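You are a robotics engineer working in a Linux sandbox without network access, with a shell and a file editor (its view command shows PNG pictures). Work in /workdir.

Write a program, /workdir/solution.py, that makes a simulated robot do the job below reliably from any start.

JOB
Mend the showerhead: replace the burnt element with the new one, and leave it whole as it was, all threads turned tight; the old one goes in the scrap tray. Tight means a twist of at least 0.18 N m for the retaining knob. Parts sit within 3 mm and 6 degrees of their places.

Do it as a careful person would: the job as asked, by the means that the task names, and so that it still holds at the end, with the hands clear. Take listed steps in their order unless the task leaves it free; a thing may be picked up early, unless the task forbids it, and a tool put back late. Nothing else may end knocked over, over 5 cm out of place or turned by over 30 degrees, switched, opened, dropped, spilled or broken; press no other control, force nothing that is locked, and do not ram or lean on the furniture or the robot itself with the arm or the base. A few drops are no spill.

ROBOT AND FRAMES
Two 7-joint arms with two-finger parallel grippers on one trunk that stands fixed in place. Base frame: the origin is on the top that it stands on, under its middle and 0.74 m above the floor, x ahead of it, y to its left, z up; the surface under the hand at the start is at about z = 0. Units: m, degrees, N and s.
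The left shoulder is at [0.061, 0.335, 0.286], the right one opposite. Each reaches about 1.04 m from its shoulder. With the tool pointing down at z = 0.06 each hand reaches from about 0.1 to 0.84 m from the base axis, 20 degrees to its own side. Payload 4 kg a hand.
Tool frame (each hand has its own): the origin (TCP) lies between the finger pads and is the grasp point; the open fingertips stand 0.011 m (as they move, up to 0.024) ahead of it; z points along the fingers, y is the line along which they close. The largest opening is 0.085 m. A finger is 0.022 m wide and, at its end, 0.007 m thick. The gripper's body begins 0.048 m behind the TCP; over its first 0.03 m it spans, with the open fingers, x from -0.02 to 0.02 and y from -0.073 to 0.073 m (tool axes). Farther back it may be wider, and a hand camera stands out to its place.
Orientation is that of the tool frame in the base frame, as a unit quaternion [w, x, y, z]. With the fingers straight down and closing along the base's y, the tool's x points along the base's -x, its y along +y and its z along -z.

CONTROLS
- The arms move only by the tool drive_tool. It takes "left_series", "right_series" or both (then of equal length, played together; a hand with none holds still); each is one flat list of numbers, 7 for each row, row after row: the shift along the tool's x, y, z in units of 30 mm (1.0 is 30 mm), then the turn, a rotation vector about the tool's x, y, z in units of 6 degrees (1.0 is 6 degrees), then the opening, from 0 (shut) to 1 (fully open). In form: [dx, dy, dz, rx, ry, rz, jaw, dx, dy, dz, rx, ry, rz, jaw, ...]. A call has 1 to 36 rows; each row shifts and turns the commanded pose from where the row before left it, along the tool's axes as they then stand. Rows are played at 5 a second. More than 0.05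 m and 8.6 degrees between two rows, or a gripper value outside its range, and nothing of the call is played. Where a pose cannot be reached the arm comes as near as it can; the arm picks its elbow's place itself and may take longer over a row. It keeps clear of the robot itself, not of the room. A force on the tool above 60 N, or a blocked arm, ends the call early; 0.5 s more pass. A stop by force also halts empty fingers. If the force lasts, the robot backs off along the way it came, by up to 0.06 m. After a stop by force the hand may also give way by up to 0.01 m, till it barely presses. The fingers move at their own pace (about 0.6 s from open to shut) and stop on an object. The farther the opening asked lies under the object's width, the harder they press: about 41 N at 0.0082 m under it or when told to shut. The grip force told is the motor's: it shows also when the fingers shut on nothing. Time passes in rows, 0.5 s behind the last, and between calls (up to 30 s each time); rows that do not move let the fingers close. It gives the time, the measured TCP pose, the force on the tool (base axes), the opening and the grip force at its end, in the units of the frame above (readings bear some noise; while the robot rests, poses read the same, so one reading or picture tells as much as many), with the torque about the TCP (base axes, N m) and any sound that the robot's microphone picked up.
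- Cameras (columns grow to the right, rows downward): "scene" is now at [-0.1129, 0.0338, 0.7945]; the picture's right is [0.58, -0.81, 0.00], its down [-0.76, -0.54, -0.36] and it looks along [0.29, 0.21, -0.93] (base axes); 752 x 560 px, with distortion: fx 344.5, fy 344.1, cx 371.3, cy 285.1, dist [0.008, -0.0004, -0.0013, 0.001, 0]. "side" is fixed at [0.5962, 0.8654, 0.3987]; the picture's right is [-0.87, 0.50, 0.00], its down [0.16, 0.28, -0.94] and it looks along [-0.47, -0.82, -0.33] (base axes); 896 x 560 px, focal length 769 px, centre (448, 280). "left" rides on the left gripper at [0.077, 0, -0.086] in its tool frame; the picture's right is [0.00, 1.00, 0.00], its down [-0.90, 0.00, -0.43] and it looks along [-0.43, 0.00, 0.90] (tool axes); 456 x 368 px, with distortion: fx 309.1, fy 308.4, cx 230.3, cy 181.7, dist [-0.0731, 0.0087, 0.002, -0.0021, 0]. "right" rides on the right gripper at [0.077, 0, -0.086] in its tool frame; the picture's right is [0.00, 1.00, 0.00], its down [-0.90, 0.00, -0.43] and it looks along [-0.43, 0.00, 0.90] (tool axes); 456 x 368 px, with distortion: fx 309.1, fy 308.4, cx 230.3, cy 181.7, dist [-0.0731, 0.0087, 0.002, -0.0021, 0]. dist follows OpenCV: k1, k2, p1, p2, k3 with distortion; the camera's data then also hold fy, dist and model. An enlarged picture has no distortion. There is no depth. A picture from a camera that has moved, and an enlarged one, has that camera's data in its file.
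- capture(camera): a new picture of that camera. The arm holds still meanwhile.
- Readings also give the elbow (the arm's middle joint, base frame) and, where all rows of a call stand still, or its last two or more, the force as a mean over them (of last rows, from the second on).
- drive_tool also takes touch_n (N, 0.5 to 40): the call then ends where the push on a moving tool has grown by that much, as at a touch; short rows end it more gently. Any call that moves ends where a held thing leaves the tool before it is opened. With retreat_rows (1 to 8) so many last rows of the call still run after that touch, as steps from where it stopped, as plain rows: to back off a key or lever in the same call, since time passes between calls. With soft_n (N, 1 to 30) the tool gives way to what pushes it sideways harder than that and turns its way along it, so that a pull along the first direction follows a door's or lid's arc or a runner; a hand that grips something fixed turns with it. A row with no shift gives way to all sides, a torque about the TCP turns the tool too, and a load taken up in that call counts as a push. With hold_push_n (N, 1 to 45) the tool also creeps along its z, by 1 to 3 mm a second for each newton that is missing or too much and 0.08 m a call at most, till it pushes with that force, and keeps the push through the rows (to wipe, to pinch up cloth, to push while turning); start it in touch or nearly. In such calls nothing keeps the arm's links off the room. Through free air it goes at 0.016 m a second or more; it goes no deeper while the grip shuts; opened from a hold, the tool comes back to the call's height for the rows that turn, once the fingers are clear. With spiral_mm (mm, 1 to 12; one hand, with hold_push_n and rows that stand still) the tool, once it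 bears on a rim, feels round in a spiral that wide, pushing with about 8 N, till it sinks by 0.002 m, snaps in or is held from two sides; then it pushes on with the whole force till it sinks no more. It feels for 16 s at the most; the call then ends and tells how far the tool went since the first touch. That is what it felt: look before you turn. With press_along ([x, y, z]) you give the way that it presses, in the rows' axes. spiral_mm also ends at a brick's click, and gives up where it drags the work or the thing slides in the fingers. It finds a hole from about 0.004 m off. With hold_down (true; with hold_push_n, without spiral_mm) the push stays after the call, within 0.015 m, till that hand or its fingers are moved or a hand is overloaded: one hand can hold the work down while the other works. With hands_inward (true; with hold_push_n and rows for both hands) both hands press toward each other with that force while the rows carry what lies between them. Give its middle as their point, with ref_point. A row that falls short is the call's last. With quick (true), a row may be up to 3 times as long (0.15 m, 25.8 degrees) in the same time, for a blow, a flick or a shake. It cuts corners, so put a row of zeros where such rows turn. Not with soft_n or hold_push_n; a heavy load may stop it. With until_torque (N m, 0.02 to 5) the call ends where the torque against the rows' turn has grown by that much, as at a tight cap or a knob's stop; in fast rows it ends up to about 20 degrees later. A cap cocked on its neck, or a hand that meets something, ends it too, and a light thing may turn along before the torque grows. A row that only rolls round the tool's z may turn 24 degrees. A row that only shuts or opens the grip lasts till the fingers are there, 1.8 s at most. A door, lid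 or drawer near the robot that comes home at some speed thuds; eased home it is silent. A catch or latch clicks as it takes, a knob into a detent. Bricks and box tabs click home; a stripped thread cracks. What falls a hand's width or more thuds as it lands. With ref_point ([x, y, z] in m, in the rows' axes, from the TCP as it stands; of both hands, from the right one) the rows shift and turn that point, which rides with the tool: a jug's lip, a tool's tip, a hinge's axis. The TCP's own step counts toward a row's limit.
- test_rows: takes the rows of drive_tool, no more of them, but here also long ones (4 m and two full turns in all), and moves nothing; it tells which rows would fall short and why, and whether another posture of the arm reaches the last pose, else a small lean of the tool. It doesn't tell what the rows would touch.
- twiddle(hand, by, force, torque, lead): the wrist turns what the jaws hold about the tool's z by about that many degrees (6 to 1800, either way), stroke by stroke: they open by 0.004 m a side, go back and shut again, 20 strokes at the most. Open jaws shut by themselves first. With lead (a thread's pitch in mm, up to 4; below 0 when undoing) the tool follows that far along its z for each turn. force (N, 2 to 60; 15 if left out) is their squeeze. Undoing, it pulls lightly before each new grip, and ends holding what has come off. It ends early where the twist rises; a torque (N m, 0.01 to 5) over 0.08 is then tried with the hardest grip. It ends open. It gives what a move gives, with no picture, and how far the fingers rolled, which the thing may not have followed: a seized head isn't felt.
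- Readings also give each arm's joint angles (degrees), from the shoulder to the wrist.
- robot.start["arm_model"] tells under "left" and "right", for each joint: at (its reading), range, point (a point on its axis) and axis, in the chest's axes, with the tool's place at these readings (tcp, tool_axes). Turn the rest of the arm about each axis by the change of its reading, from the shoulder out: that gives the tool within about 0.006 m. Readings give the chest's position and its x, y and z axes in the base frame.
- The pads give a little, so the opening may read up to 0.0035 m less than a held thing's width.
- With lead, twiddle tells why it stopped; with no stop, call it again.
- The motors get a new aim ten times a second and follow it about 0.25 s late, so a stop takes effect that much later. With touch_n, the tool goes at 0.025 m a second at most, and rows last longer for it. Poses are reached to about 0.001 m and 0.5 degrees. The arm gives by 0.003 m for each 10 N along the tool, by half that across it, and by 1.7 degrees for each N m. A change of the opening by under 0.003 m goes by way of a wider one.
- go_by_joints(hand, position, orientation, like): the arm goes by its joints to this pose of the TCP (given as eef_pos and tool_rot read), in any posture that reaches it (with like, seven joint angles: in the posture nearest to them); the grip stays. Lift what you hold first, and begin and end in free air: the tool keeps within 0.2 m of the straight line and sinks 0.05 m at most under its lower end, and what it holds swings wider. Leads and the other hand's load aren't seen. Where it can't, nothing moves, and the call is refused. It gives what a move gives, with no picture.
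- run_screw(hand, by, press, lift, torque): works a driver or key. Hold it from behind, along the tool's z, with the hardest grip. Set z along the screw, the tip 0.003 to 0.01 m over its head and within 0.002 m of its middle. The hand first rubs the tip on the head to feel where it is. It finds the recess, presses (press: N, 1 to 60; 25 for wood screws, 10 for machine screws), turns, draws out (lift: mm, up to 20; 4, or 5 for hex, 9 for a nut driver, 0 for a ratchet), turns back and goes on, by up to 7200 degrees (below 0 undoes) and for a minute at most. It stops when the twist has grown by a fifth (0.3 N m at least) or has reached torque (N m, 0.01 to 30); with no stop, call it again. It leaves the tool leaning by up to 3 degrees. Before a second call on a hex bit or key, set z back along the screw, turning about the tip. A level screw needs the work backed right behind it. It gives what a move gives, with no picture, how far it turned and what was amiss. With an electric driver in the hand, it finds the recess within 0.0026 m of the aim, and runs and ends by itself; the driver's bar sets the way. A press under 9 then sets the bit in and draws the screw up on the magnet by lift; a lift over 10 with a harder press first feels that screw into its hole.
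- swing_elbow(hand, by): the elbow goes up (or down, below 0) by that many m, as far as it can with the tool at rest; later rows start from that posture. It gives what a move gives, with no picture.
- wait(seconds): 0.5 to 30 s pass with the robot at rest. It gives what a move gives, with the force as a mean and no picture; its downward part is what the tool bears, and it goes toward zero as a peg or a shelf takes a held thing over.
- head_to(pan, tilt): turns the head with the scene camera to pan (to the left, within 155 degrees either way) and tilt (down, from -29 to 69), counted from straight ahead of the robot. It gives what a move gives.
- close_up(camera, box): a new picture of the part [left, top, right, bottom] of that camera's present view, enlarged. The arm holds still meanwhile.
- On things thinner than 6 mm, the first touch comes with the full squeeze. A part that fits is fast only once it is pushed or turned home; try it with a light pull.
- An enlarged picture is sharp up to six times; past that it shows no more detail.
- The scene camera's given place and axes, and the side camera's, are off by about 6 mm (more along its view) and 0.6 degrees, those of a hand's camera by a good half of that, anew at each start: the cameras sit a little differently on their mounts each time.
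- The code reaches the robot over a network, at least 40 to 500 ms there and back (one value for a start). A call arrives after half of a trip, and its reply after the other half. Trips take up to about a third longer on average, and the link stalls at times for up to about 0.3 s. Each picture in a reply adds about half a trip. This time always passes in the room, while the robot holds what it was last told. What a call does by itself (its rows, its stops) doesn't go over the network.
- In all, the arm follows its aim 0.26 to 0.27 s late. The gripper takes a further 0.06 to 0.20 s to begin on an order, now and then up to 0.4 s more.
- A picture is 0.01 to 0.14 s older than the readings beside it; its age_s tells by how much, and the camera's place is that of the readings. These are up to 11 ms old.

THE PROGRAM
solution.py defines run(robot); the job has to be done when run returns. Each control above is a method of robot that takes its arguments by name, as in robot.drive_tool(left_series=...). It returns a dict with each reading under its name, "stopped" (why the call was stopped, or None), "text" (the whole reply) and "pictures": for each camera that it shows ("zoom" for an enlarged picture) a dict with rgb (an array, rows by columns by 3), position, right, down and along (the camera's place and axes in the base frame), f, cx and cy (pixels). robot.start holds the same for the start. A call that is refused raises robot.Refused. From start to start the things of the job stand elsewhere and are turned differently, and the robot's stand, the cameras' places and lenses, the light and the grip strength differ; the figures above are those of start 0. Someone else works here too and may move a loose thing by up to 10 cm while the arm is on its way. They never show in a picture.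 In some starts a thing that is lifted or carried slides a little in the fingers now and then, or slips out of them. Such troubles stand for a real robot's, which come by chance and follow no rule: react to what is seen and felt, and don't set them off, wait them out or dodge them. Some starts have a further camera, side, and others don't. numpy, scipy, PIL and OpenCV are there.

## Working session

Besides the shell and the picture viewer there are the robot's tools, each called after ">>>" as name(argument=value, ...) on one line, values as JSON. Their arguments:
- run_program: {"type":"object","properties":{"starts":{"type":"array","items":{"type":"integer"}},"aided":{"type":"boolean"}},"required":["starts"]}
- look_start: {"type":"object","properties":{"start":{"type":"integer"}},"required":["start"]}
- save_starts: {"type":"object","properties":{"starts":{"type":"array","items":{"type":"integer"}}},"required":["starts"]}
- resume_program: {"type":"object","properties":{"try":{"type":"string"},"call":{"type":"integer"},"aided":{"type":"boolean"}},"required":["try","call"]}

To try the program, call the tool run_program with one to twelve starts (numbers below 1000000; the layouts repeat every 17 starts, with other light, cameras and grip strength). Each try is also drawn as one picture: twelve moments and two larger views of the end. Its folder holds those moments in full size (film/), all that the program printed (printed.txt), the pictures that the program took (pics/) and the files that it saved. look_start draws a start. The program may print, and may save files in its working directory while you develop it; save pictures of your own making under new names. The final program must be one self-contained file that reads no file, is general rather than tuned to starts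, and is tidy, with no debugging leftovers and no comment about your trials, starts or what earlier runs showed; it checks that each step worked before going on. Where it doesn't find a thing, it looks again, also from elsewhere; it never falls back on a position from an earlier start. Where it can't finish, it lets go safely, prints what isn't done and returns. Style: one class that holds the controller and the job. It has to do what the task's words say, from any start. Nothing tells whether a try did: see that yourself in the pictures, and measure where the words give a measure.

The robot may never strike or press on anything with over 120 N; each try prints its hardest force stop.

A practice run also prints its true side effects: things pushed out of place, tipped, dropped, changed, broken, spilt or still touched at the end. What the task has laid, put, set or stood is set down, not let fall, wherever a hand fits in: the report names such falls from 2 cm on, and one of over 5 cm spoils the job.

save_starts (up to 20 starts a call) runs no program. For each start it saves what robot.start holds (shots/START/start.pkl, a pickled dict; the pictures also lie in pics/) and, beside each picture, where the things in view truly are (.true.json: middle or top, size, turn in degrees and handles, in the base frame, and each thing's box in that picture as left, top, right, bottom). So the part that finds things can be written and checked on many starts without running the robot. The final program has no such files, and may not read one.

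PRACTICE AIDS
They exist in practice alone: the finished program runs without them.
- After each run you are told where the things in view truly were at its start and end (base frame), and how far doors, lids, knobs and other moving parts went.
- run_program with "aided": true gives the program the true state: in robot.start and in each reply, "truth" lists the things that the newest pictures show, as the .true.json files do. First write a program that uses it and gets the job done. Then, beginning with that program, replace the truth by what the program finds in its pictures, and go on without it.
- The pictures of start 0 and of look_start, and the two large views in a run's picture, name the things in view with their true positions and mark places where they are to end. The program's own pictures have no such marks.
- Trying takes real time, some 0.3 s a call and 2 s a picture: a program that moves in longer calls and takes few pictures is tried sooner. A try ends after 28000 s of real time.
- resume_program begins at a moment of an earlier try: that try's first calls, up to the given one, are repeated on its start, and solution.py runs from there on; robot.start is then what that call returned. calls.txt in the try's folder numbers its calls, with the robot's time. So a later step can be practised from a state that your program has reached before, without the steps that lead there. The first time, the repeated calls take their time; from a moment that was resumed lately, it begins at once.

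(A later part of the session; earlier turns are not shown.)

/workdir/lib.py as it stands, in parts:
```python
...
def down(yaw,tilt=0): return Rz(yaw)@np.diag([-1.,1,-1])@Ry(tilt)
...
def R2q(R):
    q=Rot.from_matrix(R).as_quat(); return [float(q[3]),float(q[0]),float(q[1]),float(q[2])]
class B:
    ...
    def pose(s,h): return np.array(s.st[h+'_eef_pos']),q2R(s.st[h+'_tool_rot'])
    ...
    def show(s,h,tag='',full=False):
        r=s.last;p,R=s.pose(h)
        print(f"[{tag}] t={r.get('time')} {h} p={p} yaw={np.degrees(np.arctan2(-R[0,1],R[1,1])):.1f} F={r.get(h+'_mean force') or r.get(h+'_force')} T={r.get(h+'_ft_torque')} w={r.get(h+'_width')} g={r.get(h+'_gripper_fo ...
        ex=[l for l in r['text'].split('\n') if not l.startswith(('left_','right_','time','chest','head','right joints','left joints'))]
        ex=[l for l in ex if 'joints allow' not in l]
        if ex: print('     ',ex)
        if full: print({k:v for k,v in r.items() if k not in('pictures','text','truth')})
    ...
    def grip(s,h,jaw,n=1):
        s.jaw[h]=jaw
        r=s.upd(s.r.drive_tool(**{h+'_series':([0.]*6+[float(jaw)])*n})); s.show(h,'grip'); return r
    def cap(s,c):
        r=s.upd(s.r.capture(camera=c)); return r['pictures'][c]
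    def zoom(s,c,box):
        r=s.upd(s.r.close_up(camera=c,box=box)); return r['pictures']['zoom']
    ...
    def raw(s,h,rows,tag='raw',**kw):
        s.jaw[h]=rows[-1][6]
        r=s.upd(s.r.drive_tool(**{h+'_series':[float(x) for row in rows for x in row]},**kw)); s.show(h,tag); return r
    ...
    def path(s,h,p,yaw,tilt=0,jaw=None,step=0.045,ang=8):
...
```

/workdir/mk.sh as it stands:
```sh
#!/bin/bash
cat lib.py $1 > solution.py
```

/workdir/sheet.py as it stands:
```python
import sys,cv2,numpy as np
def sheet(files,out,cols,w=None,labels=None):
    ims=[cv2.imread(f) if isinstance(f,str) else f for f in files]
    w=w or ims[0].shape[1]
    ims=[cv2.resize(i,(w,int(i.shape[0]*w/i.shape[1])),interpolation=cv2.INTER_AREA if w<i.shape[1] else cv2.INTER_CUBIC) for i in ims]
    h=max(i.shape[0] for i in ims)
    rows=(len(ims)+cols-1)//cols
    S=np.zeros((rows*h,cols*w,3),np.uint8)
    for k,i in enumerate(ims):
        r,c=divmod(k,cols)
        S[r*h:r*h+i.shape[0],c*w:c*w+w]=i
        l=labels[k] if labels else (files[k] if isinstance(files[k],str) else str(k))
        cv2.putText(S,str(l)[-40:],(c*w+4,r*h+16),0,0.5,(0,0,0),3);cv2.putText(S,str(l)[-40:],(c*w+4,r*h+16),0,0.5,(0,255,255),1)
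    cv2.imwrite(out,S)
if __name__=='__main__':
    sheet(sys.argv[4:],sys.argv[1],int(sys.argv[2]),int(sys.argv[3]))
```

```bash
cd /workdir; d=$(ls -d runs/* | tail -1); cut -c1-170 $d/printed.txt | grep -v "new element"; ls $d/pics/*.png
```

```text
[go] t=155.9 right p=[0.3203 0.0097 0.19  ] yaw=-0.0 F=[0.6, 0.0, 0.1] T=[0.02, -0.03, -0.03] w=0.0315 g=42.9 stop=None q=[22, 31, -46, 99, 25, 61, 104]
[go] t=157.5 right p=[0.3198 0.009  0.0352] yaw=0.1 F=[0.1, -4.2, 2.5] T=[0.32, 0.0, 0.0] w=0.0315 g=42.6 stop=None q=[30, 44, -34, 109, 39, 38, 92]
[touch] t=158.6 right p=[0.3203 0.0097 0.0352] yaw=0.1 F=[-0.5, -2.0, -0.8] T=[0.11, -0.02, 0.0] w=0.0315 g=43.2 stop=stopped in row 2 (right hand): the force on the tool
      ["stopped in row 2 (right hand): the force on the tool changed by as much as was asked (hand on the other arm); the commanded pose now lies on the row's line, as fa
[open] t=159.8 right p=[0.3202 0.0085 0.0343] yaw=0.1 F=[0.18, -2.43, -0.32] T=[0.16, 0.01, 0.04] w=0.0468 g=0.1 stop=None q=[30, 45, -34, 109, 39, 39, 92]
[go] t=160.8 right p=[0.3189 0.0125 0.0984] yaw=-0.5 F=[0.4, 0.5, -0.6] T=[0.0, 0.03, 0.02] w=0.0468 g=0.0 stop=None q=[26, 39, -40, 106, 33, 48, 97]
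   T shower body [0.21, 0.108, 0.064] [0.182, 0.11, 0.128] -163.0 0 [0.0, 0.128]
   T spray rose [0.176, 0.098, 0.091] [0.11, 0.11, 0.05] -163.0 0 [0.066, 0.116]
   T retaining knob [0.322, 0.008, 0.009] [0.032, 0.032, 0.018] 12.0 0 [0.0, 0.018]
[go] t=162.2 right p=[0.3199 0.0097 0.1996] yaw=0.1 F=[0.4, 0.0, 0.5] T=[-0.02, 0.01, -0.01] w=0.0468 g=0.0 stop=None q=[21, 30, -47, 98, 25, 62, 104]
[go] t=163.8 right p=[0.176  0.0979 0.1901] yaw=-30.0 F=[-0.1, -0.7, -0.3] T=[-0.03, 0.0, 0.01] w=0.0682 g=0.1 stop=None q=[68, 26, -9, 97, 4, 58, 72]
   T shower body [0.21, 0.108, 0.064] [0.182, 0.11, 0.128] -163.0 0 [0.0, 0.128]
   T spray rose [0.176, 0.098, 0.091] [0.11, 0.11, 0.05] -163.0 0 [0.066, 0.116]
   T retaining knob [0.322, 0.008, 0.009] [0.032, 0.032, 0.018] 12.0 0 [0.0, 0.018]
PICK {'name': 'spray rose', 'centre': [0.176, 0.098, 0.091], 'size': [0.11, 0.11, 0.05], 'yaw': -163.0, 'tilt': 0, 'foot_top_z': [0.066, 0.116]}
[go] t=165.4 right p=[0.176  0.0974 0.1486] yaw=-29.9 F=[0.0, -0.1, -0.7] T=[0.01, -0.01, -0.03] w=0.0472 g=0.0 stop=None q=[69, 29, -9, 101, 6, 51, 70]
[go] t=166.8 right p=[0.1741 0.0984 0.1288] yaw=-29.9 F=[0.7, 0.7, -0.2] T=[0.02, 0.03, 0.0] w=0.0472 g=0.0 stop=None q=[69, 31, -9, 102, 6, 48, 70]
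[grip] t=168.0 right p=[0.1741 0.0984 0.129 ] yaw=-29.9 F=[0.14, -0.15, 0.01] T=[-0.02, 0.03, 0.0] w=0.0322 g=42.8 stop=None q=[69, 31, -9, 102, 6, 48, 70]
[go] t=169.2 right p=[0.1745 0.0982 0.1394] yaw=-29.9 F=[-0.8, 1.1, -0.9] T=[0.03, 0.01, 0.0] w=0.0322 g=43.4 stop=None q=[69, 30, -9, 101, 6, 50, 70]
[go] t=170.8 right p=[0.175  0.0981 0.2035] yaw=-29.9 F=[-1.7, 0.5, -1.0] T=[0.0, -0.01, 0.02] w=0.0322 g=43.2 stop=None q=[68, 25, -10, 96, 5, 60, 71]
   T shower body [0.21, 0.108, 0.064] [0.182, 0.11, 0.128] -163.0 0 [0.0, 0.128]
   T spray rose [0.176, 0.097, 0.165] [0.11, 0.11, 0.05] -163.0 0 [0.14, 0.19]
   T retaining knob [0.322, 0.008, 0.009] [0.032, 0.032, 0.018] 12.0 0 [0.0, 0.018]
[go] t=176.4 right p=[ 0.1091 -0.04    0.2033] yaw=149.9 F=[0.0, -0.2, -0.7] T=[-0.01, 0.04, 0.0] w=0.0317 g=43.1 stop=None q=[97, 6, 19, 122, -3, 53, -107]
[go] t=177.6 right p=[ 0.1108 -0.0393  0.0705] yaw=149.9 F=[0.0, -0.2, -1.4] T=[-0.02, 0.05, 0.02] w=0.0317 g=42.8 stop=None q=[92, 24, 16, 133, -16, 24, -93]
[touch] t=179.1 right p=[ 0.1099 -0.04    0.0635] yaw=149.9 F=[0.0, -0.8, -0.7] T=[0.02, -0.01, -0.03] w=0.0317 g=42.7 stop=stopped in row 4 (right hand): the force on th
      ["stopped in row 4 (right hand): the force on the tool changed by as much as was asked; the commanded pose now lies on the row's line, as far along as the tool got"
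[open] t=180.3 right p=[ 0.1099 -0.04    0.0634] yaw=149.9 F=[-0.19, -0.11, 0.22] T=[0.02, 0.01, -0.01] w=0.0463 g=0.0 stop=None q=[91, 26, 15, 134, -17, 22, -93]
[go] t=181.6 right p=[ 0.1099 -0.0399  0.1341] yaw=150.0 F=[-0.3, -0.4, -0.2] T=[0.01, -0.01, 0.02] w=0.0463 g=0.0 stop=None q=[98, 15, 21, 129, -8, 38, -100]
   T shower body [0.21, 0.108, 0.064] [0.182, 0.11, 0.128] -163.0 0 [0.0, 0.128]
   T heating chamber [0.176, 0.098, 0.056] [0.048, 0.048, 0.052] -163.0 0 [0.03, 0.082]
   T strainer disc [0.176, 0.098, 0.09] [0.086, 0.086, 0.016] -163.0 0 [0.082, 0.098]
   T spray rose [0.109, -0.039, 0.025] [0.11, 0.11, 0.05] 24.0 0 [0.0, 0.05]
   T retaining knob [0.322, 0.008, 0.009] [0.032, 0.032, 0.018] 12.0 0 [0.0, 0.018]
[go] t=182.7 right p=[ 0.1102 -0.0408  0.2001] yaw=150.0 F=[-0.7, 0.6, 0.1] T=[0.0, -0.04, 0.0] w=0.0467 g=0.1 stop=None q=[100, 6, 22, 123, -3, 52, -106]
[go] t=187.9 right p=[0.1753 0.0982 0.19  ] yaw=-29.8 F=[1.3, 0.9, 0.3] T=[-0.01, -0.01, 0.0] w=0.0684 g=0.1 stop=None q=[68, 26, -10, 96, 5, 59, 71]
   T shower body [0.21, 0.108, 0.064] [0.182, 0.11, 0.128] -163.0 0 [0.0, 0.128]
   T heating chamber [0.176, 0.098, 0.056] [0.048, 0.048, 0.052] -163.0 0 [0.03, 0.082]
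   T strainer disc [0.176, 0.098, 0.09] [0.086, 0.086, 0.016] -163.0 0 [0.082, 0.098]
   T spray rose [0.109, -0.039, 0.025] [0.11, 0.11, 0.05] 24.0 0 [0.0, 0.05]
   T retaining knob [0.322, 0.008, 0.009] [0.032, 0.032, 0.018] 12.0 0 [0.0, 0.018]
PICK {'name': 'strainer disc', 'centre': [0.176, 0.098, 0.09], 'size': [0.086, 0.086, 0.016], 'yaw': -163.0, 'tilt': 0, 'foot_top_z': [0.082, 0.098]}
[go] t=189.3 right p=[0.1749 0.0993 0.1304] yaw=-29.7 F=[0.1, 0.3, 1.0] T=[-0.04, -0.02, 0.03] w=0.0468 g=0.0 stop=None q=[68, 31, -10, 102, 7, 48, 69]
[go] t=190.7 right p=[0.1748 0.098  0.1104] yaw=-30.2 F=[0.4, 1.1, 0.8] T=[0.02, 0.01, 0.04] w=0.0464 g=0.0 stop=None q=[68, 32, -9, 103, 7, 45, 68]
[grip] t=192.6 right p=[0.1748 0.098  0.1108] yaw=-30.2 F=[-0.19, 0.06, 0.14] T=[0.02, 0.0, 0.0] w=0.022 g=43.2 stop=None q=[68, 32, -9, 103, 7, 45, 68]
[go] t=193.8 right p=[0.175  0.0974 0.1209] yaw=-30.2 F=[0.7, 0.0, -0.3] T=[0.01, -0.02, 0.0] w=0.022 g=43.2 stop=None q=[68, 31, -10, 103, 7, 47, 68]
[go] t=195.2 right p=[0.1747 0.097  0.1691] yaw=-30.3 F=[-0.7, 0.0, -0.5] T=[0.03, -0.01, -0.01] w=0.022 g=42.5 stop=None q=[68, 27, -9, 99, 5, 54, 70]
   T shower body [0.21, 0.108, 0.064] [0.182, 0.11, 0.128] -163.0 0 [0.0, 0.128]
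   T heating chamber [0.176, 0.098, 0.056] [0.048, 0.048, 0.052] -163.0 0 [0.03, 0.082]
   T strainer disc [0.175, 0.096, 0.148] [0.086, 0.086, 0.016] -163.0 0 [0.14, 0.156]
   T spray rose [0.109, -0.039, 0.025] [0.11, 0.11, 0.05] 24.0 0 [0.0, 0.05]
   T retaining knob [0.322, 0.008, 0.009] [0.032, 0.032, 0.018] 12.0 0 [0.0, 0.018]
[go] t=197.4 right p=[ 0.3854 -0.0295  0.1676] yaw=0.2 F=[-1.0, -0.2, -0.1] T=[0.0, -0.02, 0.0] w=0.022 g=43.2 stop=None q=[32, 28, -15, 99, 8, 55, 130]
[go] t=198.7 right p=[ 0.3844 -0.0286  0.0365] yaw=0.1 F=[0.0, 0.3, -0.2] T=[0.0, 0.02, -0.02] w=0.022 g=42.3 stop=None q=[35, 41, -10, 107, 12, 34, 127]
[touch] t=200.1 right p=[ 0.3844 -0.0289  0.0291] yaw=0.1 F=[-0.7, 1.1, 0.5] T=[0.02, -0.03, 0.0] w=0.022 g=43.1 stop=stopped in row 4 (right hand): the force on the tool
      ["stopped in row 4 (right hand): the force on the tool changed by as much as was asked; the commanded pose now lies on the row's line, as far along as the tool got"
[open] t=201.5 right p=[ 0.3852 -0.0293  0.0288] yaw=-0.3 F=[-0.03, 0.01, 0.18] T=[0.0, -0.02, 0.0] w=0.0465 g=0.1 stop=None q=[36, 42, -10, 106, 12, 33, 126]
[go] t=202.7 right p=[ 0.3848 -0.0305  0.0995] yaw=0.1 F=[0.5, -0.6, -0.6] T=[-0.02, 0.03, 0.02] w=0.0465 g=0.1 stop=None q=[34, 34, -13, 104, 11, 43, 127]
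   T shower body [0.21, 0.108, 0.064] [0.182, 0.11, 0.128] -163.0 0 [0.0, 0.128]
   T heating chamber [0.176, 0.098, 0.056] [0.048, 0.048, 0.052] -163.0 0 [0.03, 0.082]
   T strainer disc [0.385, -0.029, 0.008] [0.086, 0.086, 0.016] -133.0 0 [0.0, 0.016]
   T spray rose [0.109, -0.039, 0.025] [0.11, 0.11, 0.05] 24.0 0 [0.0, 0.05]
   T retaining knob [0.322, 0.008, 0.009] [0.032, 0.032, 0.018] 12.0 0 [0.0, 0.018]
[go] t=204.1 right p=[ 0.3851 -0.0307  0.2005] yaw=0.2 F=[0.3, 0.3, 0.2] T=[-0.01, 0.0, 0.02] w=0.0465 g=0.0 stop=None q=[32, 25, -15, 96, 7, 59, 131]
[go] t=206.3 right p=[0.1746 0.1    0.1892] yaw=-30.2 F=[0.0, -0.5, -0.7] T=[0.0, -0.02, 0.0] w=0.0691 g=0.0 stop=None q=[67, 26, -11, 96, 6, 58, 70]
   T shower body [0.21, 0.108, 0.064] [0.182, 0.11, 0.128] -163.0 0 [0.0, 0.128]
   T heating chamber [0.176, 0.098, 0.056] [0.048, 0.048, 0.052] -163.0 0 [0.03, 0.082]
   T strainer disc [0.385, -0.029, 0.008] [0.086, 0.086, 0.016] -133.0 0 [0.0, 0.016]
   T spray rose [0.109, -0.039, 0.025] [0.11, 0.11, 0.05] 24.0 0 [0.0, 0.05]
   T retaining knob [0.322, 0.008, 0.009] [0.032, 0.032, 0.018] 12.0 0 [0.0, 0.018]
PICK {'name': 'heating chamber', 'centre': [0.176, 0.098, 0.056], 'size': [0.048, 0.048, 0.052], 'yaw': -163.0, 'tilt': 0, 'foot_top_z': [0.03, 0.082]}
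[go] t=207.6 right p=[0.1757 0.0983 0.1077] yaw=-30.3 F=[-0.2, 0.7, -0.2] T=[-0.01, 0.02, -0.02] w=0.0617 g=0.0 stop=None q=[68, 33, -11, 104, 8, 44, 67]
[go] t=209.0 right p=[0.1756 0.0963 0.0891] yaw=-29.7 F=[-0.2, 0.3, -0.4] T=[0.0, 0.0, 0.0] w=0.0617 g=0.0 stop=None q=[67, 35, -11, 104, 9, 42, 67]
[grip] t=210.9 right p=[0.1757 0.0968 0.0894] yaw=-29.7 F=[0.5, 0.13, 0.38] T=[-0.01, 0.0, 0.0] w=0.0479 g=42.7 stop=None q=[68, 34, -11, 105, 9, 42, 67]
[go] t=212.2 right p=[0.1752 0.098  0.0988] yaw=-30.1 F=[3.7, 0.2, 0.0] T=[0.01, -0.03, 0.0] w=0.0479 g=43.1 stop=None q=[67, 34, -11, 104, 9, 44, 67]
[go] t=214.2 right p=[0.1747 0.0977 0.1996] yaw=-30.1 F=[0.2, -0.3, -0.7] T=[0.02, 0.03, -0.01] w=0.0479 g=42.3 stop=None q=[66, 25, -12, 96, 6, 59, 70]
   T shower body [0.21, 0.108, 0.064] [0.182, 0.11, 0.128] -163.0 0 [0.0, 0.128]
   T heating chamber [0.174, 0.098, 0.166] [0.048, 0.048, 0.052] -164.0 0 [0.14, 0.193]
   T strainer disc [0.385, -0.029, 0.008] [0.086, 0.086, 0.016] -133.0 0 [0.0, 0.016]
   T spray rose [0.109, -0.039, 0.025] [0.11, 0.11, 0.05] 24.0 0 [0.0, 0.05]
   T retaining knob [0.322, 0.008, 0.009] [0.032, 0.032, 0.018] 12.0 0 [0.0, 0.018]
   T burnt element [0.176, 0.098, 0.052] [0.032, 0.032, 0.044] -163.0 0 [0.03, 0.074]
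[go] t=216.6 right p=[ 0.3913 -0.1242  0.2014] yaw=-0.1 F=[-0.6, -0.4, -0.6] T=[0.0, 0.01, -0.01] w=0.0479 g=43.1 stop=None q=[23, 18, -11, 106, 4, 56, 144]
[go] t=217.8 right p=[ 0.39   -0.1264  0.067 ] yaw=-0.1 F=[0.0, -0.2, 0.6] T=[0.0, 0.02, -0.01] w=0.0479 g=42.2 stop=None q=[26, 32, -8, 116, 8, 32, 140]
[touch] t=219.2 right p=[ 0.3902 -0.1242  0.0593] yaw=0.2 F=[-0.2, 0.3, -0.3] T=[0.03, -0.01, 0.04] w=0.0479 g=43.1 stop=stopped in row 4 (right hand): the force on the t
      ["stopped in row 4 (right hand): the force on the tool changed by as much as was asked; the commanded pose now lies on the row's line, as far along as the tool got"
[open] t=220.4 right p=[ 0.3902 -0.1242  0.0593] yaw=0.2 F=[0.05, -0.01, 0.14] T=[-0.02, 0.01, 0.02] w=0.0619 g=0.0 stop=None q=[26, 33, -8, 116, 8, 31, 140]
[go] t=221.6 right p=[ 0.3903 -0.1257  0.1292] yaw=0.2 F=[0.4, 0.8, -0.7] T=[-0.02, 0.02, 0.0] w=0.0619 g=0.0 stop=None q=[23, 25, -11, 112, 7, 43, 142]
   T shower body [0.21, 0.108, 0.064] [0.182, 0.11, 0.128] -163.0 0 [0.0, 0.128]
   T heating chamber [0.39, -0.124, 0.026] [0.048, 0.048, 0.052] -131.0 0 [0.0, 0.052]
   T strainer disc [0.385, -0.029, 0.008] [0.086, 0.086, 0.016] -133.0 0 [0.0, 0.016]
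   T spray rose [0.109, -0.039, 0.025] [0.11, 0.11, 0.05] 24.0 0 [0.0, 0.05]
   T retaining knob [0.322, 0.008, 0.009] [0.032, 0.032, 0.018] 12.0 0 [0.0, 0.018]
   T burnt element [0.176, 0.098, 0.052] [0.032, 0.032, 0.044] -163.0 0 [0.03, 0.074]
[go] t=222.8 right p=[ 0.3897 -0.1255  0.2006] yaw=-0.2 F=[0.8, 0.3, 0.1] T=[-0.03, 0.01, 0.02] w=0.0619 g=0.1 stop=None q=[22, 18, -13, 106, 5, 56, 143]
[go] t=225.6 right p=[0.174  0.098  0.1912] yaw=-29.5 F=[-0.2, 0.1, -0.1] T=[0.03, 0.0, 0.02] w=0.0689 g=0.0 stop=None q=[65, 26, -13, 97, 6, 58, 70]
   T shower body [0.21, 0.108, 0.064] [0.182, 0.11, 0.128] -163.0 0 [0.0, 0.128]
   T heating chamber [0.39, -0.124, 0.026] [0.048, 0.048, 0.052] -131.0 0 [0.0, 0.052]
   T strainer disc [0.385, -0.029, 0.008] [0.086, 0.086, 0.016] -133.0 0 [0.0, 0.016]
   T spray rose [0.109, -0.039, 0.025] [0.11, 0.11, 0.05] 24.0 0 [0.0, 0.05]
   T retaining knob [0.322, 0.008, 0.009] [0.032, 0.032, 0.018] 12.0 0 [0.0, 0.018]
   T burnt element [0.176, 0.098, 0.052] [0.032, 0.032, 0.044] -163.0 0 [0.03, 0.074]
runs/009_start3/pics/091_scene.png
runs/009_start3/pics/097_right.png
runs/009_start3/pics/101_right.png
runs/009_start3/pics/102_zoom.png
runs/009_start3/pics/105_right.png
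runs/009_start3/pics/109_right.png
runs/009_start3/pics/110_zoom.png
runs/009_start3/pics/117_right.png
runs/009_start3/pics/121_right.png
runs/009_start3/pics/122_zoom.png
runs/009_start3/pics/125_right.png
runs/009_start3/pics/129_right.png
runs/009_start3/pics/130_zoom.png
runs/009_start3/pics/137_right.png
runs/009_start3/pics/140_right.png
runs/009_start3/pics/141_zoom.png
runs/009_start3/pics/144_right.png
runs/009_start3/pics/149_right.png
runs/009_start3/pics/150_zoom.png
runs/009_start3/pics/156_right.png
runs/009_start3/pics/160_right.png
runs/009_start3/pics/161_zoom.png
runs/009_start3/pics/162_zoom.png
```

```bash
cd /workdir; d=runs/009_start3/pics; python3 sheet.py v/a.png 4 456 $d/{101_right,102_zoom,105_right,109_right,121_right,122_zoom,125_right,129_right,140_right,141_zoom,149_right,150_zoom,160_right,161_zoom,162_zoom,156_right}.png
```

```text
(no output)
```

View /workdir/v/a.png

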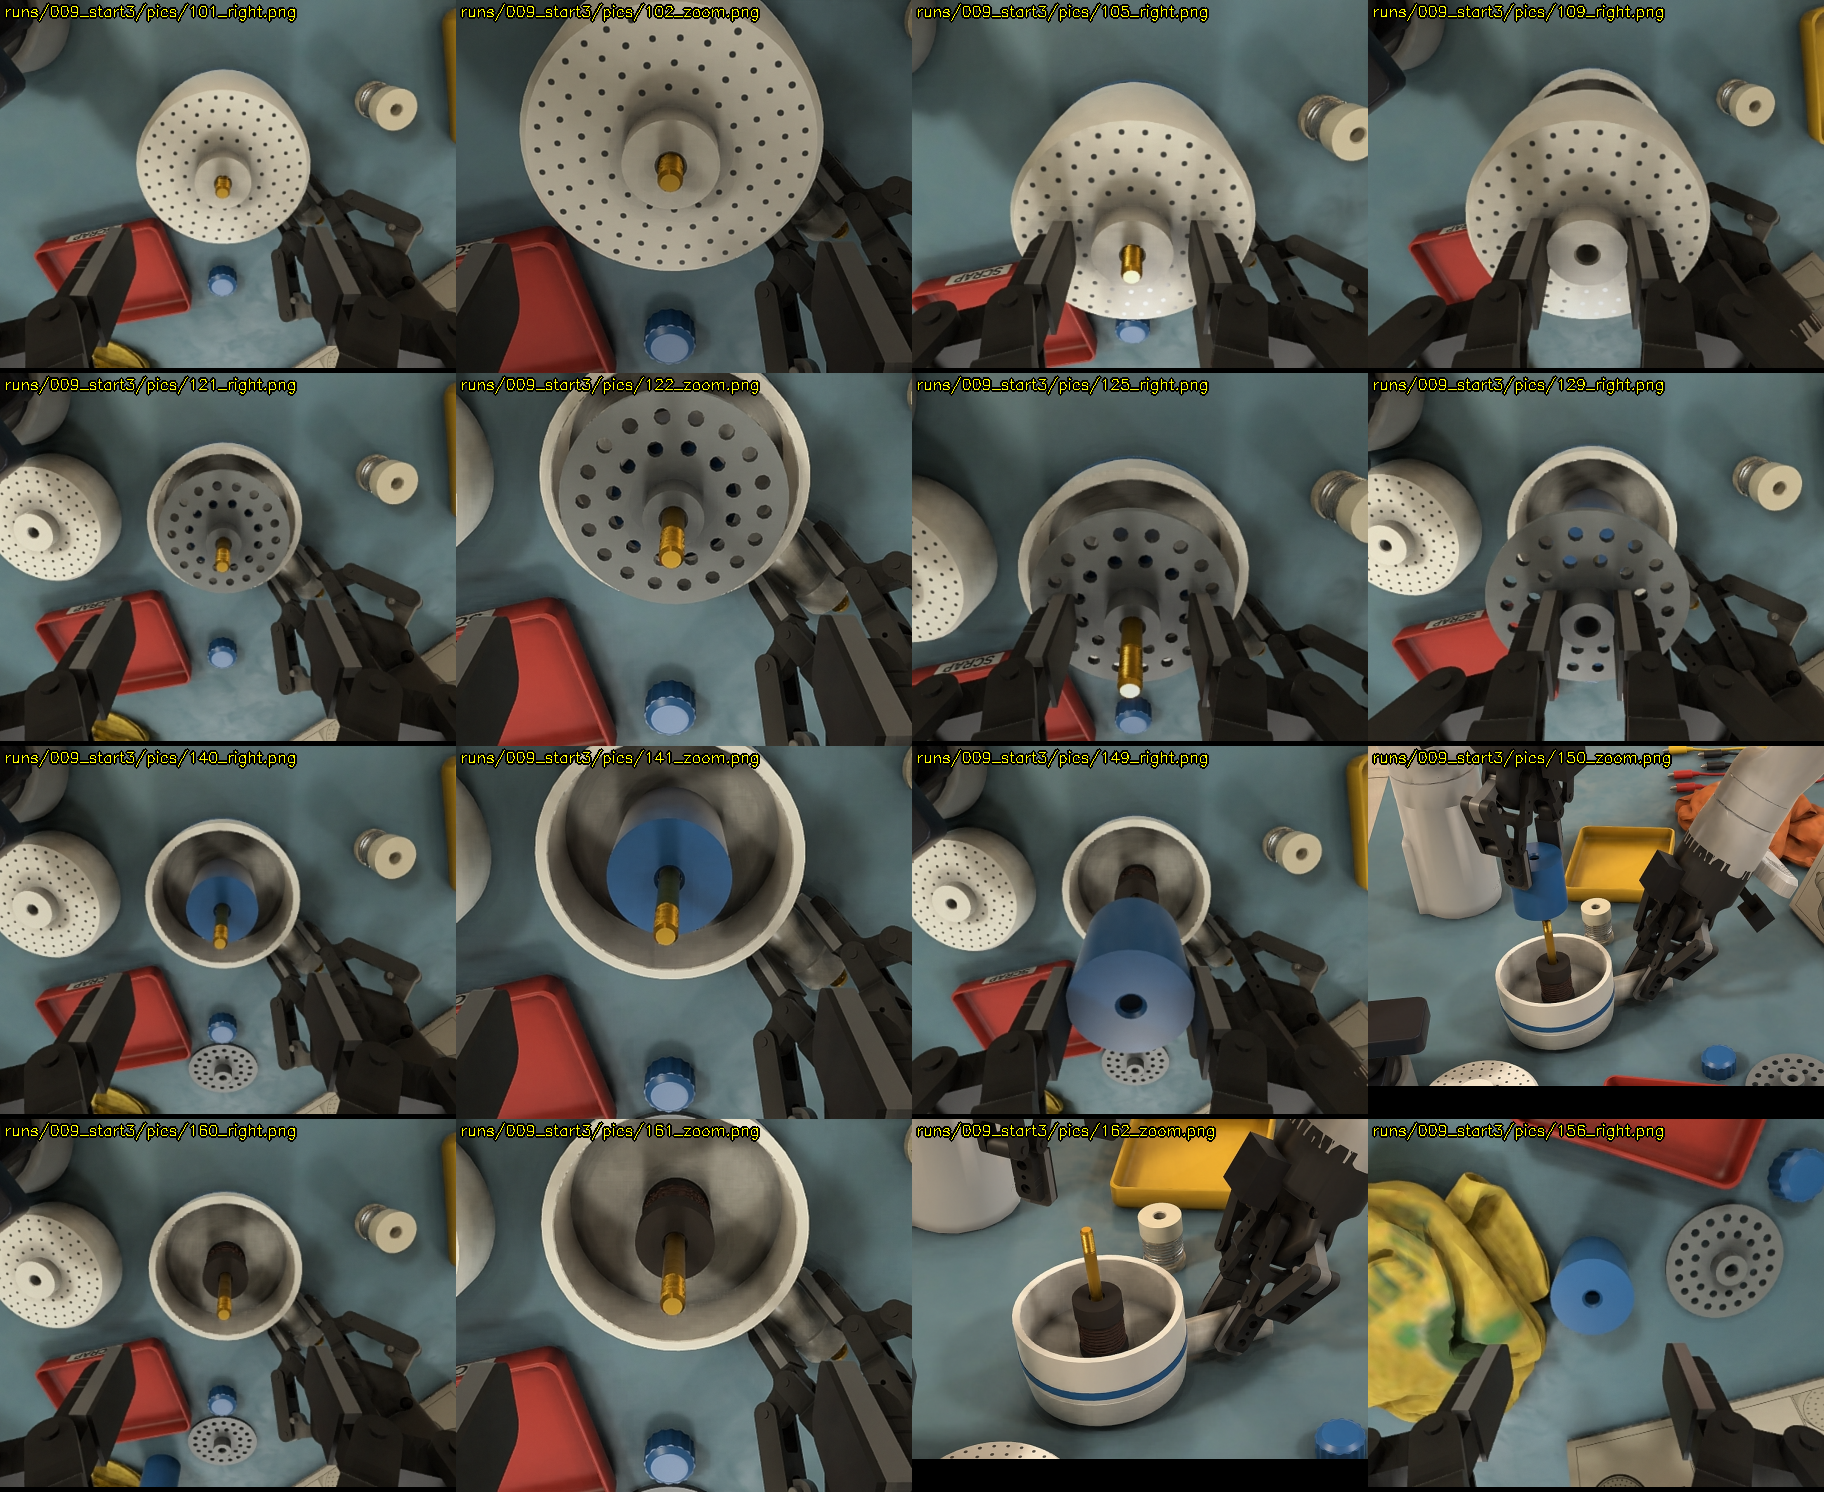

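```bash
cd /workdir; tail -1 runs/009_start3/calls.txt; python3 - <<'E'
s=open('/workdir/lib.py').read()
s=s.replace("        if ex: print('     ',ex)","        ex=[l[-260:] for l in ex if not l.startswith('stopped in row') or 'as much as was asked;' not in l]\n        if ex: print('     ',ex)")
s=s.replace("stop={r.get('stopped')} q","stop={str(r.get('stopped'))[:17]} q")
s+='''
    cmd={}
    def gc(s,h,p,yaw,jaw=None,step=0.045,tag='gc',still=0,**kw):
        real=(s.st[h+'_eef_pos'],s.st[h+'_tool_rot'])
        if h in s.cmd: s.st[h+'_eef_pos'],s.st[h+'_tool_rot']=s.cmd[h]
        p0=np.array(s.st[h+'_eef_pos']); p=np.array(p,float)
        rows=s.path(h,p,yaw,0,jaw,step,8); rows+=[[0]*6+[rows[-1][6]]]*still
        for i in range(0,len(rows),36):
            r=s.raw(h,rows[i:i+36],tag,**kw)
        if r['stopped']:
            d=(p-p0)/np.linalg.norm(p-p0); p=p0+d*((s.pose(h)[0]-p0)@d)
        s.cmd[h]=(p,R2q(down(yaw))); return r
'''
open('/workdir/lib.py','w').write(s)
E
cat > e7.py <<'E'
def run(robot):
    b=B(robot); h='right'; g='left'
    b.jaw[g]=0
    c=np.array([0.1755,0.098])
    def T(n):
        for t in b.last.get('truth') or []:
            if n in t['name']: print('   T',t['name'],t.get('centre'),t.get('yaw'),t.get('tilt'),t.get('foot_top_z'))
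    b.raw(h,[[0,0,0.3,0,0,0,0.55]]*2)
    b.gc(h,[*c,0.11],-30,jaw=0.55)
    b.gc(h,[*c,0.085],-30,step=0.005,touch_n=5)
    b.grip(h,0); b.cap(h)
    for i in range(6):
        b.gc(h,[*c,0.085+0.002*(i+1)],-30,still=2,tag='pull'); T('burnt'); T('body')
    b.gc(h,[*c,0.195],-30,step=0.015,touch_n=15); T('burnt')
    b.cap(h)
    b.gc(h,[0.25,-0.09,0.195],-30)
    b.gc(h,[0.25,-0.09,0.07],-30)
    b.gc(h,[0.25,-0.09,0.05],-30,step=0.005,touch_n=3)
    b.grip(h,0.55)
    b.gc(h,[0.25,-0.09,0.20],-30); b.cap(h); T('burnt')
    e=np.array([0.217,0.225])
    b.gc(h,[*c,0.20],-20)
    b.gc(h,[*e,0.20],-20)
    b.gc(h,[*e,0.11],-20); b.cap(h); b.zoom(h,[130,100,330,260])
    b.gc(h,[*e,0.055],-20,step=0.005,touch_n=5)
    b.grip(h,0)
    b.gc(h,[*e,0.195],-20)
    b.gc(h,[*c,0.195],-20); b.cap(h); b.zoom(h,[110,130,350,330]); T('new')
    for dx in (0.003,0.002,0.001):
        b.gc(h,[c[0]+dx,c[1],0.188],-20); T('new')
        r=b.gc(h,[c[0]+dx,c[1],0.165],-20,step=0.003,touch_n=6,tag=f'ins{dx}'); T('new'); T('body')
        b.gc(h,[c[0]+dx,c[1],0.19],-20,step=0.01)
    b.gc(h,[*c,0.188],-20)
    b.gc(h,[*c,0.10],-20,step=0.005,touch_n=8); T('new')
    for i in range(8):
        b.gc(h,[*c,0.094-0.002*i],-20,still=2,tag='press'); T('new')
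        if 'click' in b.last['text']: break
    b.cap(h)
E
./mk.sh e7.py
```

```text
131 226.0 s close_up
```

>>> resume_program(try="009_start3", call=131, aided=true)

```text
start 3: the program ran to its end; ended at 290 s after 50 calls; force stops 0; side effects: shower body is still touched; picture: runs/010_start3/film.png
truly, at the start (base frame, m): shower body middle [0.209, 0.107, 0.064], turned -164.0 degrees; spray rose middle [0.175, 0.098, 0.091], turned -164.0 degrees; new element middle [0.217, 0.225, 0.022], turned 133.0 degrees; retaining knob middle [0.175, 0.098, 0.125], turned -164.0 degrees; shower scrap top [0.257, -0.089, 0.004], turned -106.0 degrees; leaflet middle [0.592, 0.078, 0.133], turned -72.0 degrees; small orange t-shirt middle [0.429, 0.43, 0.023]; scrap tray middle [0.257, -0.089, 0.011], turned -106.0 degrees; red plug middle [0.348, 0.545, 0.006], turned 55.0 degrees; red plug middle [0.348, 0.583, 0.006], turned -84.0 degrees; red lead middle [0.463, 0.564, 0.002]; black plug middle [0.398, 0.603, 0.006], turned -75.0 degrees; spares tray middle [0.249, 0.356, 0.011], turned -101.0 degrees; black plug middle [0.398, 0.641, 0.006], turned -70.0 degrees; small yellow t-shirt middle [0.424, -0.253, 0.021]; yellow plug middle [0.348, 0.661, 0.006], turned 69.0 degrees
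truly, at the end (base frame, m): shower body middle [0.21, 0.108, 0.064], turned -163.0 degrees; heating chamber middle [0.39, -0.125, 0.026], turned -130.0 degrees; strainer disc middle [0.386, -0.029, 0.008], turned -133.0 degrees; spray rose middle [0.107, -0.039, 0.025], turned 16.0 degrees; new element middle [0.217, 0.225, 0.022], turned 133.0 degrees; retaining knob middle [0.322, 0.008, 0.009], turned 12.0 degrees; burnt element middle [0.25, -0.09, 0.026], turned -163.0 degrees; shower scrap top [0.257, -0.089, 0.004], turned -106.0 degrees; scrap tray middle [0.257, -0.089, 0.011], turned -106.0 degrees; spares tray middle [0.249, 0.356, 0.011], turned -101.0 degrees; leaflet middle [0.592, 0.078, 0.133], turned -72.0 degrees; small orange t-shirt middle [0.429, 0.43, 0.023]; small yellow t-shirt middle [0.424, -0.253, 0.021]; red plug middle [0.348, 0.545, 0.006], turned 55.0 degrees
ight p=[0.154  0.0294 0.1765] yaw=-20.0 F=[-0.3, 0.0, 0.0] T=[0.02, 0.0, -0.02] w=0.0 g=32.3 stop=None q=[61, 19, -18, 111, 8, 51, 77]
   T new element [0.217, 0.225, 0.022] 133.0 0 [0.0, 0.044]
   T shower body [0.21, 0.108, 0.064] -163.0 0 [0.0, 0.128]
[gc] t=275.2 right p=[0.1538 0.0291 0.2017] yaw=-20.0 F=[-0.6, -0.6, -0.7] T=[0.03, 0.02, 0.01] w=0.0 g=32.1 stop=None q=[60, 17, -19, 109, 7, 55, 78]
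[gc] t=276.1 right p=[0.1528 0.0295 0.1999] yaw=-20.0 F=[0.7, -1.1, -0.3] T=[0.01, 0.01, 0.01] w=0.0 g=32.5 stop=None q=[60, 17, -19, 109, 7, 55, 78]
[gc] t=280.3 right p=[0.1528 0.0292 0.1117] yaw=-20.0 F=[0.0, 0.0, 0.3] T=[-0.02, -0.01, 0.01] w=0.0 g=32.3 stop=None q=[64, 26, -16, 116, 11, 39, 74]
   T new element [0.217, 0.225, 0.022] 133.0 0 [0.0, 0.044]
[press] t=281.5 right p=[0.1529 0.029  0.1056] yaw=-20.0 F=[0.13, -0.02, -0.04] T=[-0.02, 0.01, -0.05] w=0.0 g=32.3 stop=None q=[64, 27, -15, 117, 11, 38, 73]
   T new element [0.217, 0.225, 0.022] 133.0 0 [0.0, 0.044]
[press] t=282.7 right p=[0.1532 0.0293 0.1035] yaw=-20.0 F=[0.06, -0.13, 0.04] T=[-0.01, 0.0, -0.03] w=0.0 g=32.4 stop=None q=[64, 27, -15, 117, 11, 38, 73]
   T new element [0.217, 0.225, 0.022] 133.0 0 [0.0, 0.044]
[press] t=283.9 right p=[0.1531 0.0294 0.1016] yaw=-20.0 F=[0.18, -0.06, -0.13] T=[0.0, 0.02, 0.0] w=0.0 g=32.2 stop=None q=[64, 27, -15, 117, 12, 37, 73]
   T new element [0.217, 0.225, 0.022] 133.0 0 [0.0, 0.044]
[press] t=285.1 right p=[0.1531 0.0293 0.0996] yaw=-20.0 F=[-0.01, 0.0, 0.02] T=[0.01, 0.0, 0.0] w=0.0 g=31.8 stop=None q=[64, 27, -15, 117, 12, 37, 73]
   T new element [0.217, 0.225, 0.022] 133.0 0 [0.0, 0.044]
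[press] t=286.4 right p=[0.1533 0.0293 0.0975] yaw=-20.0 F=[0.32, 0.08, -0.15] T=[-0.01, -0.02, 0.04] w=0.0 g=32.3 stop=None q=[64, 28, -15, 117, 12, 36, 73]
   T new element [0.217, 0.225, 0.022] 133.0 0 [0.0, 0.044]
[press] t=287.6 right p=[0.1533 0.0294 0.0954] yaw=-20.0 F=[-0.09, -0.22, -0.07] T=[0.0, 0.02, -0.02] w=0.0 g=32.3 stop=None q=[64, 28, -15, 118, 12, 36, 73]
   T new element [0.217, 0.225, 0.022] 133.0 0 [0.0, 0.044]
[press] t=288.8 right p=[0.1532 0.0296 0.0931] yaw=-20.0 F=[0.33, -0.34, -0.04] T=[-0.02, 0.02, 0.0] w=0.0 g=32.5 stop=None q=[64, 28, -15, 118, 12, 36, 73]
   T new element [0.217, 0.225, 0.022] 133.0 0 [0.0, 0.044]
[press] t=290.0 right p=[0.1533 0.0298 0.0913] yaw=-20.0 F=[0.22, -0.11, 0.08] T=[0.01, -0.01, 0.0] w=0.0 g=32.5 stop=None q=[64, 28, -15, 118, 12, 35, 73]
   T new element [0.217, 0.225, 0.022] 133.0 0 [0.0, 0.044]
```

```bash
cd /workdir; d=$(ls -d runs/* | tail -1); cut -c1-170 $d/printed.txt | sed 's/ q=.*//; s/right p=//'; ls $d/pics/*.png | xargs -n1 basename | tr '\n' ' '
```

```text
[raw] t=226.6 [0.1732 0.0983 0.1712] yaw=-29.8 F=[0.4, 0.2, 0.7] T=[0.01, -0.04, -0.02] w=0.0469 g=0.1 stop=None
[gc] t=227.7 [0.1749 0.0977 0.1094] yaw=-29.8 F=[-1.0, 0.9, 0.5] T=[-0.02, -0.02, -0.01] w=0.0469 g=0.2 stop=None
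[gc] t=229.3 [0.176  0.0979 0.0844] yaw=-29.9 F=[0.1, -0.5, 0.6] T=[0.03, -0.02, 0.01] w=0.0469 g=0.0 stop=None
[grip] t=230.8 [0.176  0.0978 0.0844] yaw=-29.9 F=[0.03, -0.24, 0.35] T=[0.0, 0.04, -0.02] w=0.0322 g=42.8 stop=None
[pull] t=232.2 [0.176  0.0977 0.0846] yaw=-29.8 F=[0.34, 0.77, -4.74] T=[0.0, 0.02, -0.02] w=0.0322 g=43.3 stop=None
   T burnt element [0.176, 0.098, 0.052] -163.0 0 [0.03, 0.074]
   T shower body [0.21, 0.108, 0.064] -163.0 0 [0.0, 0.128]
[pull] t=233.4 [0.1759 0.0979 0.0886] yaw=-29.9 F=[-0.06, 0.02, -0.1] T=[0.01, 0.03, -0.02] w=0.0322 g=42.9 stop=None
      ['heard: pop']
   T burnt element [0.176, 0.098, 0.056] -163.0 0 [0.034, 0.078]
   T shower body [0.21, 0.108, 0.064] -163.0 0 [0.0, 0.128]
[pull] t=234.6 [0.1759 0.0977 0.0904] yaw=-29.9 F=[0.04, -0.25, -0.44] T=[0.0, -0.01, 0.02] w=0.0322 g=42.7 stop=None
   T burnt element [0.176, 0.098, 0.058] -163.0 0 [0.036, 0.08]
   T shower body [0.21, 0.108, 0.064] -163.0 0 [0.0, 0.128]
[pull] t=236.0 [0.1758 0.0978 0.0922] yaw=-29.9 F=[-0.2, -0.07, -0.31] T=[-0.01, -0.03, -0.01] w=0.0322 g=42.3 stop=None
   T burnt element [0.176, 0.098, 0.06] -163.0 0 [0.038, 0.082]
   T shower body [0.21, 0.108, 0.064] -163.0 0 [0.0, 0.128]
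[pull] t=237.3 [0.1759 0.0979 0.094 ] yaw=-29.9 F=[0.19, 0.01, -0.52] T=[-0.03, 0.04, 0.0] w=0.0322 g=43.1 stop=None
   T burnt element [0.176, 0.098, 0.062] -163.0 0 [0.04, 0.084]
   T shower body [0.21, 0.108, 0.064] -163.0 0 [0.0, 0.128]
[pull] t=238.5 [0.1758 0.0981 0.0969] yaw=-29.9 F=[-0.12, -0.17, -0.05] T=[0.03, -0.01, 0.02] w=0.0322 g=43.2 stop=None
   T burnt element [0.176, 0.098, 0.065] -163.0 0 [0.043, 0.087]
   T shower body [0.21, 0.108, 0.064] -163.0 0 [0.0, 0.128]
[gc] t=243.0 [0.1755 0.0979 0.1947] yaw=-29.9 F=[0.3, -0.5, -1.3] T=[0.0, -0.02, -0.03] w=0.0322 g=43.1 stop=None
   T burnt element [0.175, 0.098, 0.162] -163.0 0 [0.14, 0.184]
[gc] t=245.6 [ 0.2501 -0.0904  0.1947] yaw=-29.8 F=[0.1, -0.3, 0.2] T=[0.0, 0.01, 0.0] w=0.0322 g=42.6 stop=None
[gc] t=246.8 [ 0.2497 -0.09    0.0689] yaw=-29.9 F=[0.2, 0.0, -1.4] T=[0.02, -0.01, -0.01] w=0.0322 g=41.8 stop=None
[gc] t=248.3 [ 0.2502 -0.0886  0.0585] yaw=-29.8 F=[-0.5, 0.5, 0.1] T=[-0.01, 0.0, -0.01] w=0.0322 g=42.5 stop=stopped in row 5 
[grip] t=250.3 [ 0.2501 -0.0898  0.0584] yaw=-29.8 F=[0.05, 0.2, 0.22] T=[-0.01, -0.03, -0.01] w=0.0468 g=0.0 stop=None
[gc] t=251.7 [ 0.2505 -0.09    0.2003] yaw=-29.9 F=[0.3, 1.1, -0.9] T=[0.02, -0.02, -0.04] w=0.0468 g=0.1 stop=None
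   T burnt element [0.25, -0.09, 0.026] -163.0 0 [0.004, 0.048]
[gc] t=254.3 [0.1763 0.0984 0.1995] yaw=-19.9 F=[-0.1, 0.5, -0.4] T=[-0.03, -0.01, 0.02] w=0.0468 g=0.1 stop=None
[gc] t=256.1 [0.1947 0.156  0.2004] yaw=-19.9 F=[-0.3, 1.1, -0.3] T=[-0.01, -0.01, -0.02] w=0.0468 g=0.0 stop=None
      ['right hand out of reach, approached as far as the arm can: row 2 (row 2: the arm would meet the other arm; short by 0.027 m and 0.0 degrees)']
[gc] t=257.3 [0.1948 0.1565 0.1418] yaw=-20.0 F=[0.5, 0.7, 0.3] T=[0.01, -0.01, -0.03] w=0.0468 g=0.0 stop=None
      ['right hand out of reach, approached as far as the arm can: row 3 (row 3: the arm would meet the other arm; short by 0.03 m and 0.0 degrees)']
[gc] t=258.4 [0.1947 0.1565 0.141 ] yaw=-20.0 F=[0.7, -0.4, -0.3] T=[-0.03, 0.02, -0.02] w=0.0468 g=0.1 stop=None
      ['right hand out of reach, approached as far as the arm can: row 1 (row 1: the arm would meet the other arm; short by 0.005 m and 0.0 degrees)']
[grip] t=259.6 [0.1947 0.1564 0.1409] yaw=-20.0 F=[0.1, 0.02, 0.07] T=[0.01, -0.02, -0.02] w=0.0 g=32.0 stop=None
[gc] t=260.8 [0.1943 0.1564 0.2076] yaw=-20.0 F=[0.0, 0.3, 1.0] T=[0.0, 0.01, 0.03] w=0.0 g=31.7 stop=None
      ['right hand out of reach, approached as far as the arm can: row 3 (row 3: the arm would meet the other arm; short by 0.035 m and 0.0 degrees)']
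[gc] t=262.2 [0.1532 0.0288 0.2075] yaw=-20.0 F=[0.5, 0.4, 1.1] T=[0.03, 0.02, 0.01] w=0.0 g=32.9 stop=None
   T new element [0.217, 0.225, 0.022] 133.0 0 [0.0, 0.044]
[gc] t=263.3 [0.1568 0.0294 0.2009] yaw=-20.0 F=[-0.6, 0.3, -0.8] T=[0.01, 0.0, 0.01] w=0.0 g=32.5 stop=None
   T new element [0.217, 0.225, 0.022] 133.0 0 [0.0, 0.044]
[ins0.003] t=265.5 [0.1557 0.0295 0.1773] yaw=-20.0 F=[0.7, -0.1, 0.1] T=[0.01, -0.02, 0.0] w=0.0 g=32.7 stop=None
   T new element [0.217, 0.225, 0.022] 133.0 0 [0.0, 0.044]
   T shower body [0.21, 0.108, 0.064] -163.0 0 [0.0, 0.128]
[gc] t=266.8 [0.1551 0.0299 0.2031] yaw=-20.0 F=[0.0, -0.1, 0.8] T=[-0.01, -0.01, 0.01] w=0.0 g=31.9 stop=None
[gc] t=267.6 [0.1551 0.0298 0.2006] yaw=-20.0 F=[0.0, -0.4, 0.8] T=[0.02, 0.03, -0.01] w=0.0 g=32.5 stop=None
   T new element [0.217, 0.225, 0.022] 133.0 0 [0.0, 0.044]
[ins0.002] t=269.8 [0.1545 0.0293 0.1774] yaw=-20.0 F=[0.9, 0.1, -0.2] T=[-0.01, 0.03, 0.02] w=0.0 g=32.2 stop=None
   T new element [0.217, 0.225, 0.022] 133.0 0 [0.0, 0.044]
   T shower body [0.21, 0.108, 0.064] -163.0 0 [0.0, 0.128]
[gc] t=271.0 [0.1558 0.0292 0.2021] yaw=-20.0 F=[-0.5, 0.4, -0.3] T=[0.01, 0.01, 0.01] w=0.0 g=33.1 stop=None
[gc] t=271.8 [0.1543 0.0291 0.1994] yaw=-20.0 F=[0.2, -0.3, -0.4] T=[0.01, -0.03, 0.02] w=0.0 g=32.9 stop=None
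   T new element [0.217, 0.225, 0.022] 133.0 0 [0.0, 0.044]
[ins0.001] t=274.0 [0.154  0.0294 0.1765] yaw=-20.0 F=[-0.3, 0.0, 0.0] T=[0.02, 0.0, -0.02] w=0.0 g=32.3 stop=None
   T new element [0.217, 0.225, 0.022] 133.0 0 [0.0, 0.044]
   T shower body [0.21, 0.108, 0.064] -163.0 0 [0.0, 0.128]
[gc] t=275.2 [0.1538 0.0291 0.2017] yaw=-20.0 F=[-0.6, -0.6, -0.7] T=[0.03, 0.02, 0.01] w=0.0 g=32.1 stop=None
[gc] t=276.1 [0.1528 0.0295 0.1999] yaw=-20.0 F=[0.7, -1.1, -0.3] T=[0.01, 0.01, 0.01] w=0.0 g=32.5 stop=None
[gc] t=280.3 [0.1528 0.0292 0.1117] yaw=-20.0 F=[0.0, 0.0, 0.3] T=[-0.02, -0.01, 0.01] w=0.0 g=32.3 stop=None
   T new element [0.217, 0.225, 0.022] 133.0 0 [0.0, 0.044]
[press] t=281.5 [0.1529 0.029  0.1056] yaw=-20.0 F=[0.13, -0.02, -0.04] T=[-0.02, 0.01, -0.05] w=0.0 g=32.3 stop=None
   T new element [0.217, 0.225, 0.022] 133.0 0 [0.0, 0.044]
[press] t=282.7 [0.1532 0.0293 0.1035] yaw=-20.0 F=[0.06, -0.13, 0.04] T=[-0.01, 0.0, -0.03] w=0.0 g=32.4 stop=None
   T new element [0.217, 0.225, 0.022] 133.0 0 [0.0, 0.044]
[press] t=283.9 [0.1531 0.0294 0.1016] yaw=-20.0 F=[0.18, -0.06, -0.13] T=[0.0, 0.02, 0.0] w=0.0 g=32.2 stop=None
   T new element [0.217, 0.225, 0.022] 133.0 0 [0.0, 0.044]
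[press] t=285.1 [0.1531 0.0293 0.0996] yaw=-20.0 F=[-0.01, 0.0, 0.02] T=[0.01, 0.0, 0.0] w=0.0 g=31.8 stop=None
   T new element [0.217, 0.225, 0.022] 133.0 0 [0.0, 0.044]
[press] t=286.4 [0.1533 0.0293 0.0975] yaw=-20.0 F=[0.32, 0.08, -0.15] T=[-0.01, -0.02, 0.04] w=0.0 g=32.3 stop=None
   T new element [0.217, 0.225, 0.022] 133.0 0 [0.0, 0.044]
[press] t=287.6 [0.1533 0.0294 0.0954] yaw=-20.0 F=[-0.09, -0.22, -0.07] T=[0.0, 0.02, -0.02] w=0.0 g=32.3 stop=None
   T new element [0.217, 0.225, 0.022] 133.0 0 [0.0, 0.044]
[press] t=288.8 [0.1532 0.0296 0.0931] yaw=-20.0 F=[0.33, -0.34, -0.04] T=[-0.02, 0.02, 0.0] w=0.0 g=32.5 stop=None
   T new element [0.217, 0.225, 0.022] 133.0 0 [0.0, 0.044]
[press] t=290.0 [0.1533 0.0298 0.0913] yaw=-20.0 F=[0.22, -0.11, 0.08] T=[0.01, -0.01, 0.0] w=0.0 g=32.5 stop=None
   T new element [0.217, 0.225, 0.022] 133.0 0 [0.0, 0.044]
165_zoom.png 170_right.png 179_right.png 186_right.png 190_right.png 191_zoom.png 196_right.png 197_zoom.png 219_right.png 
```

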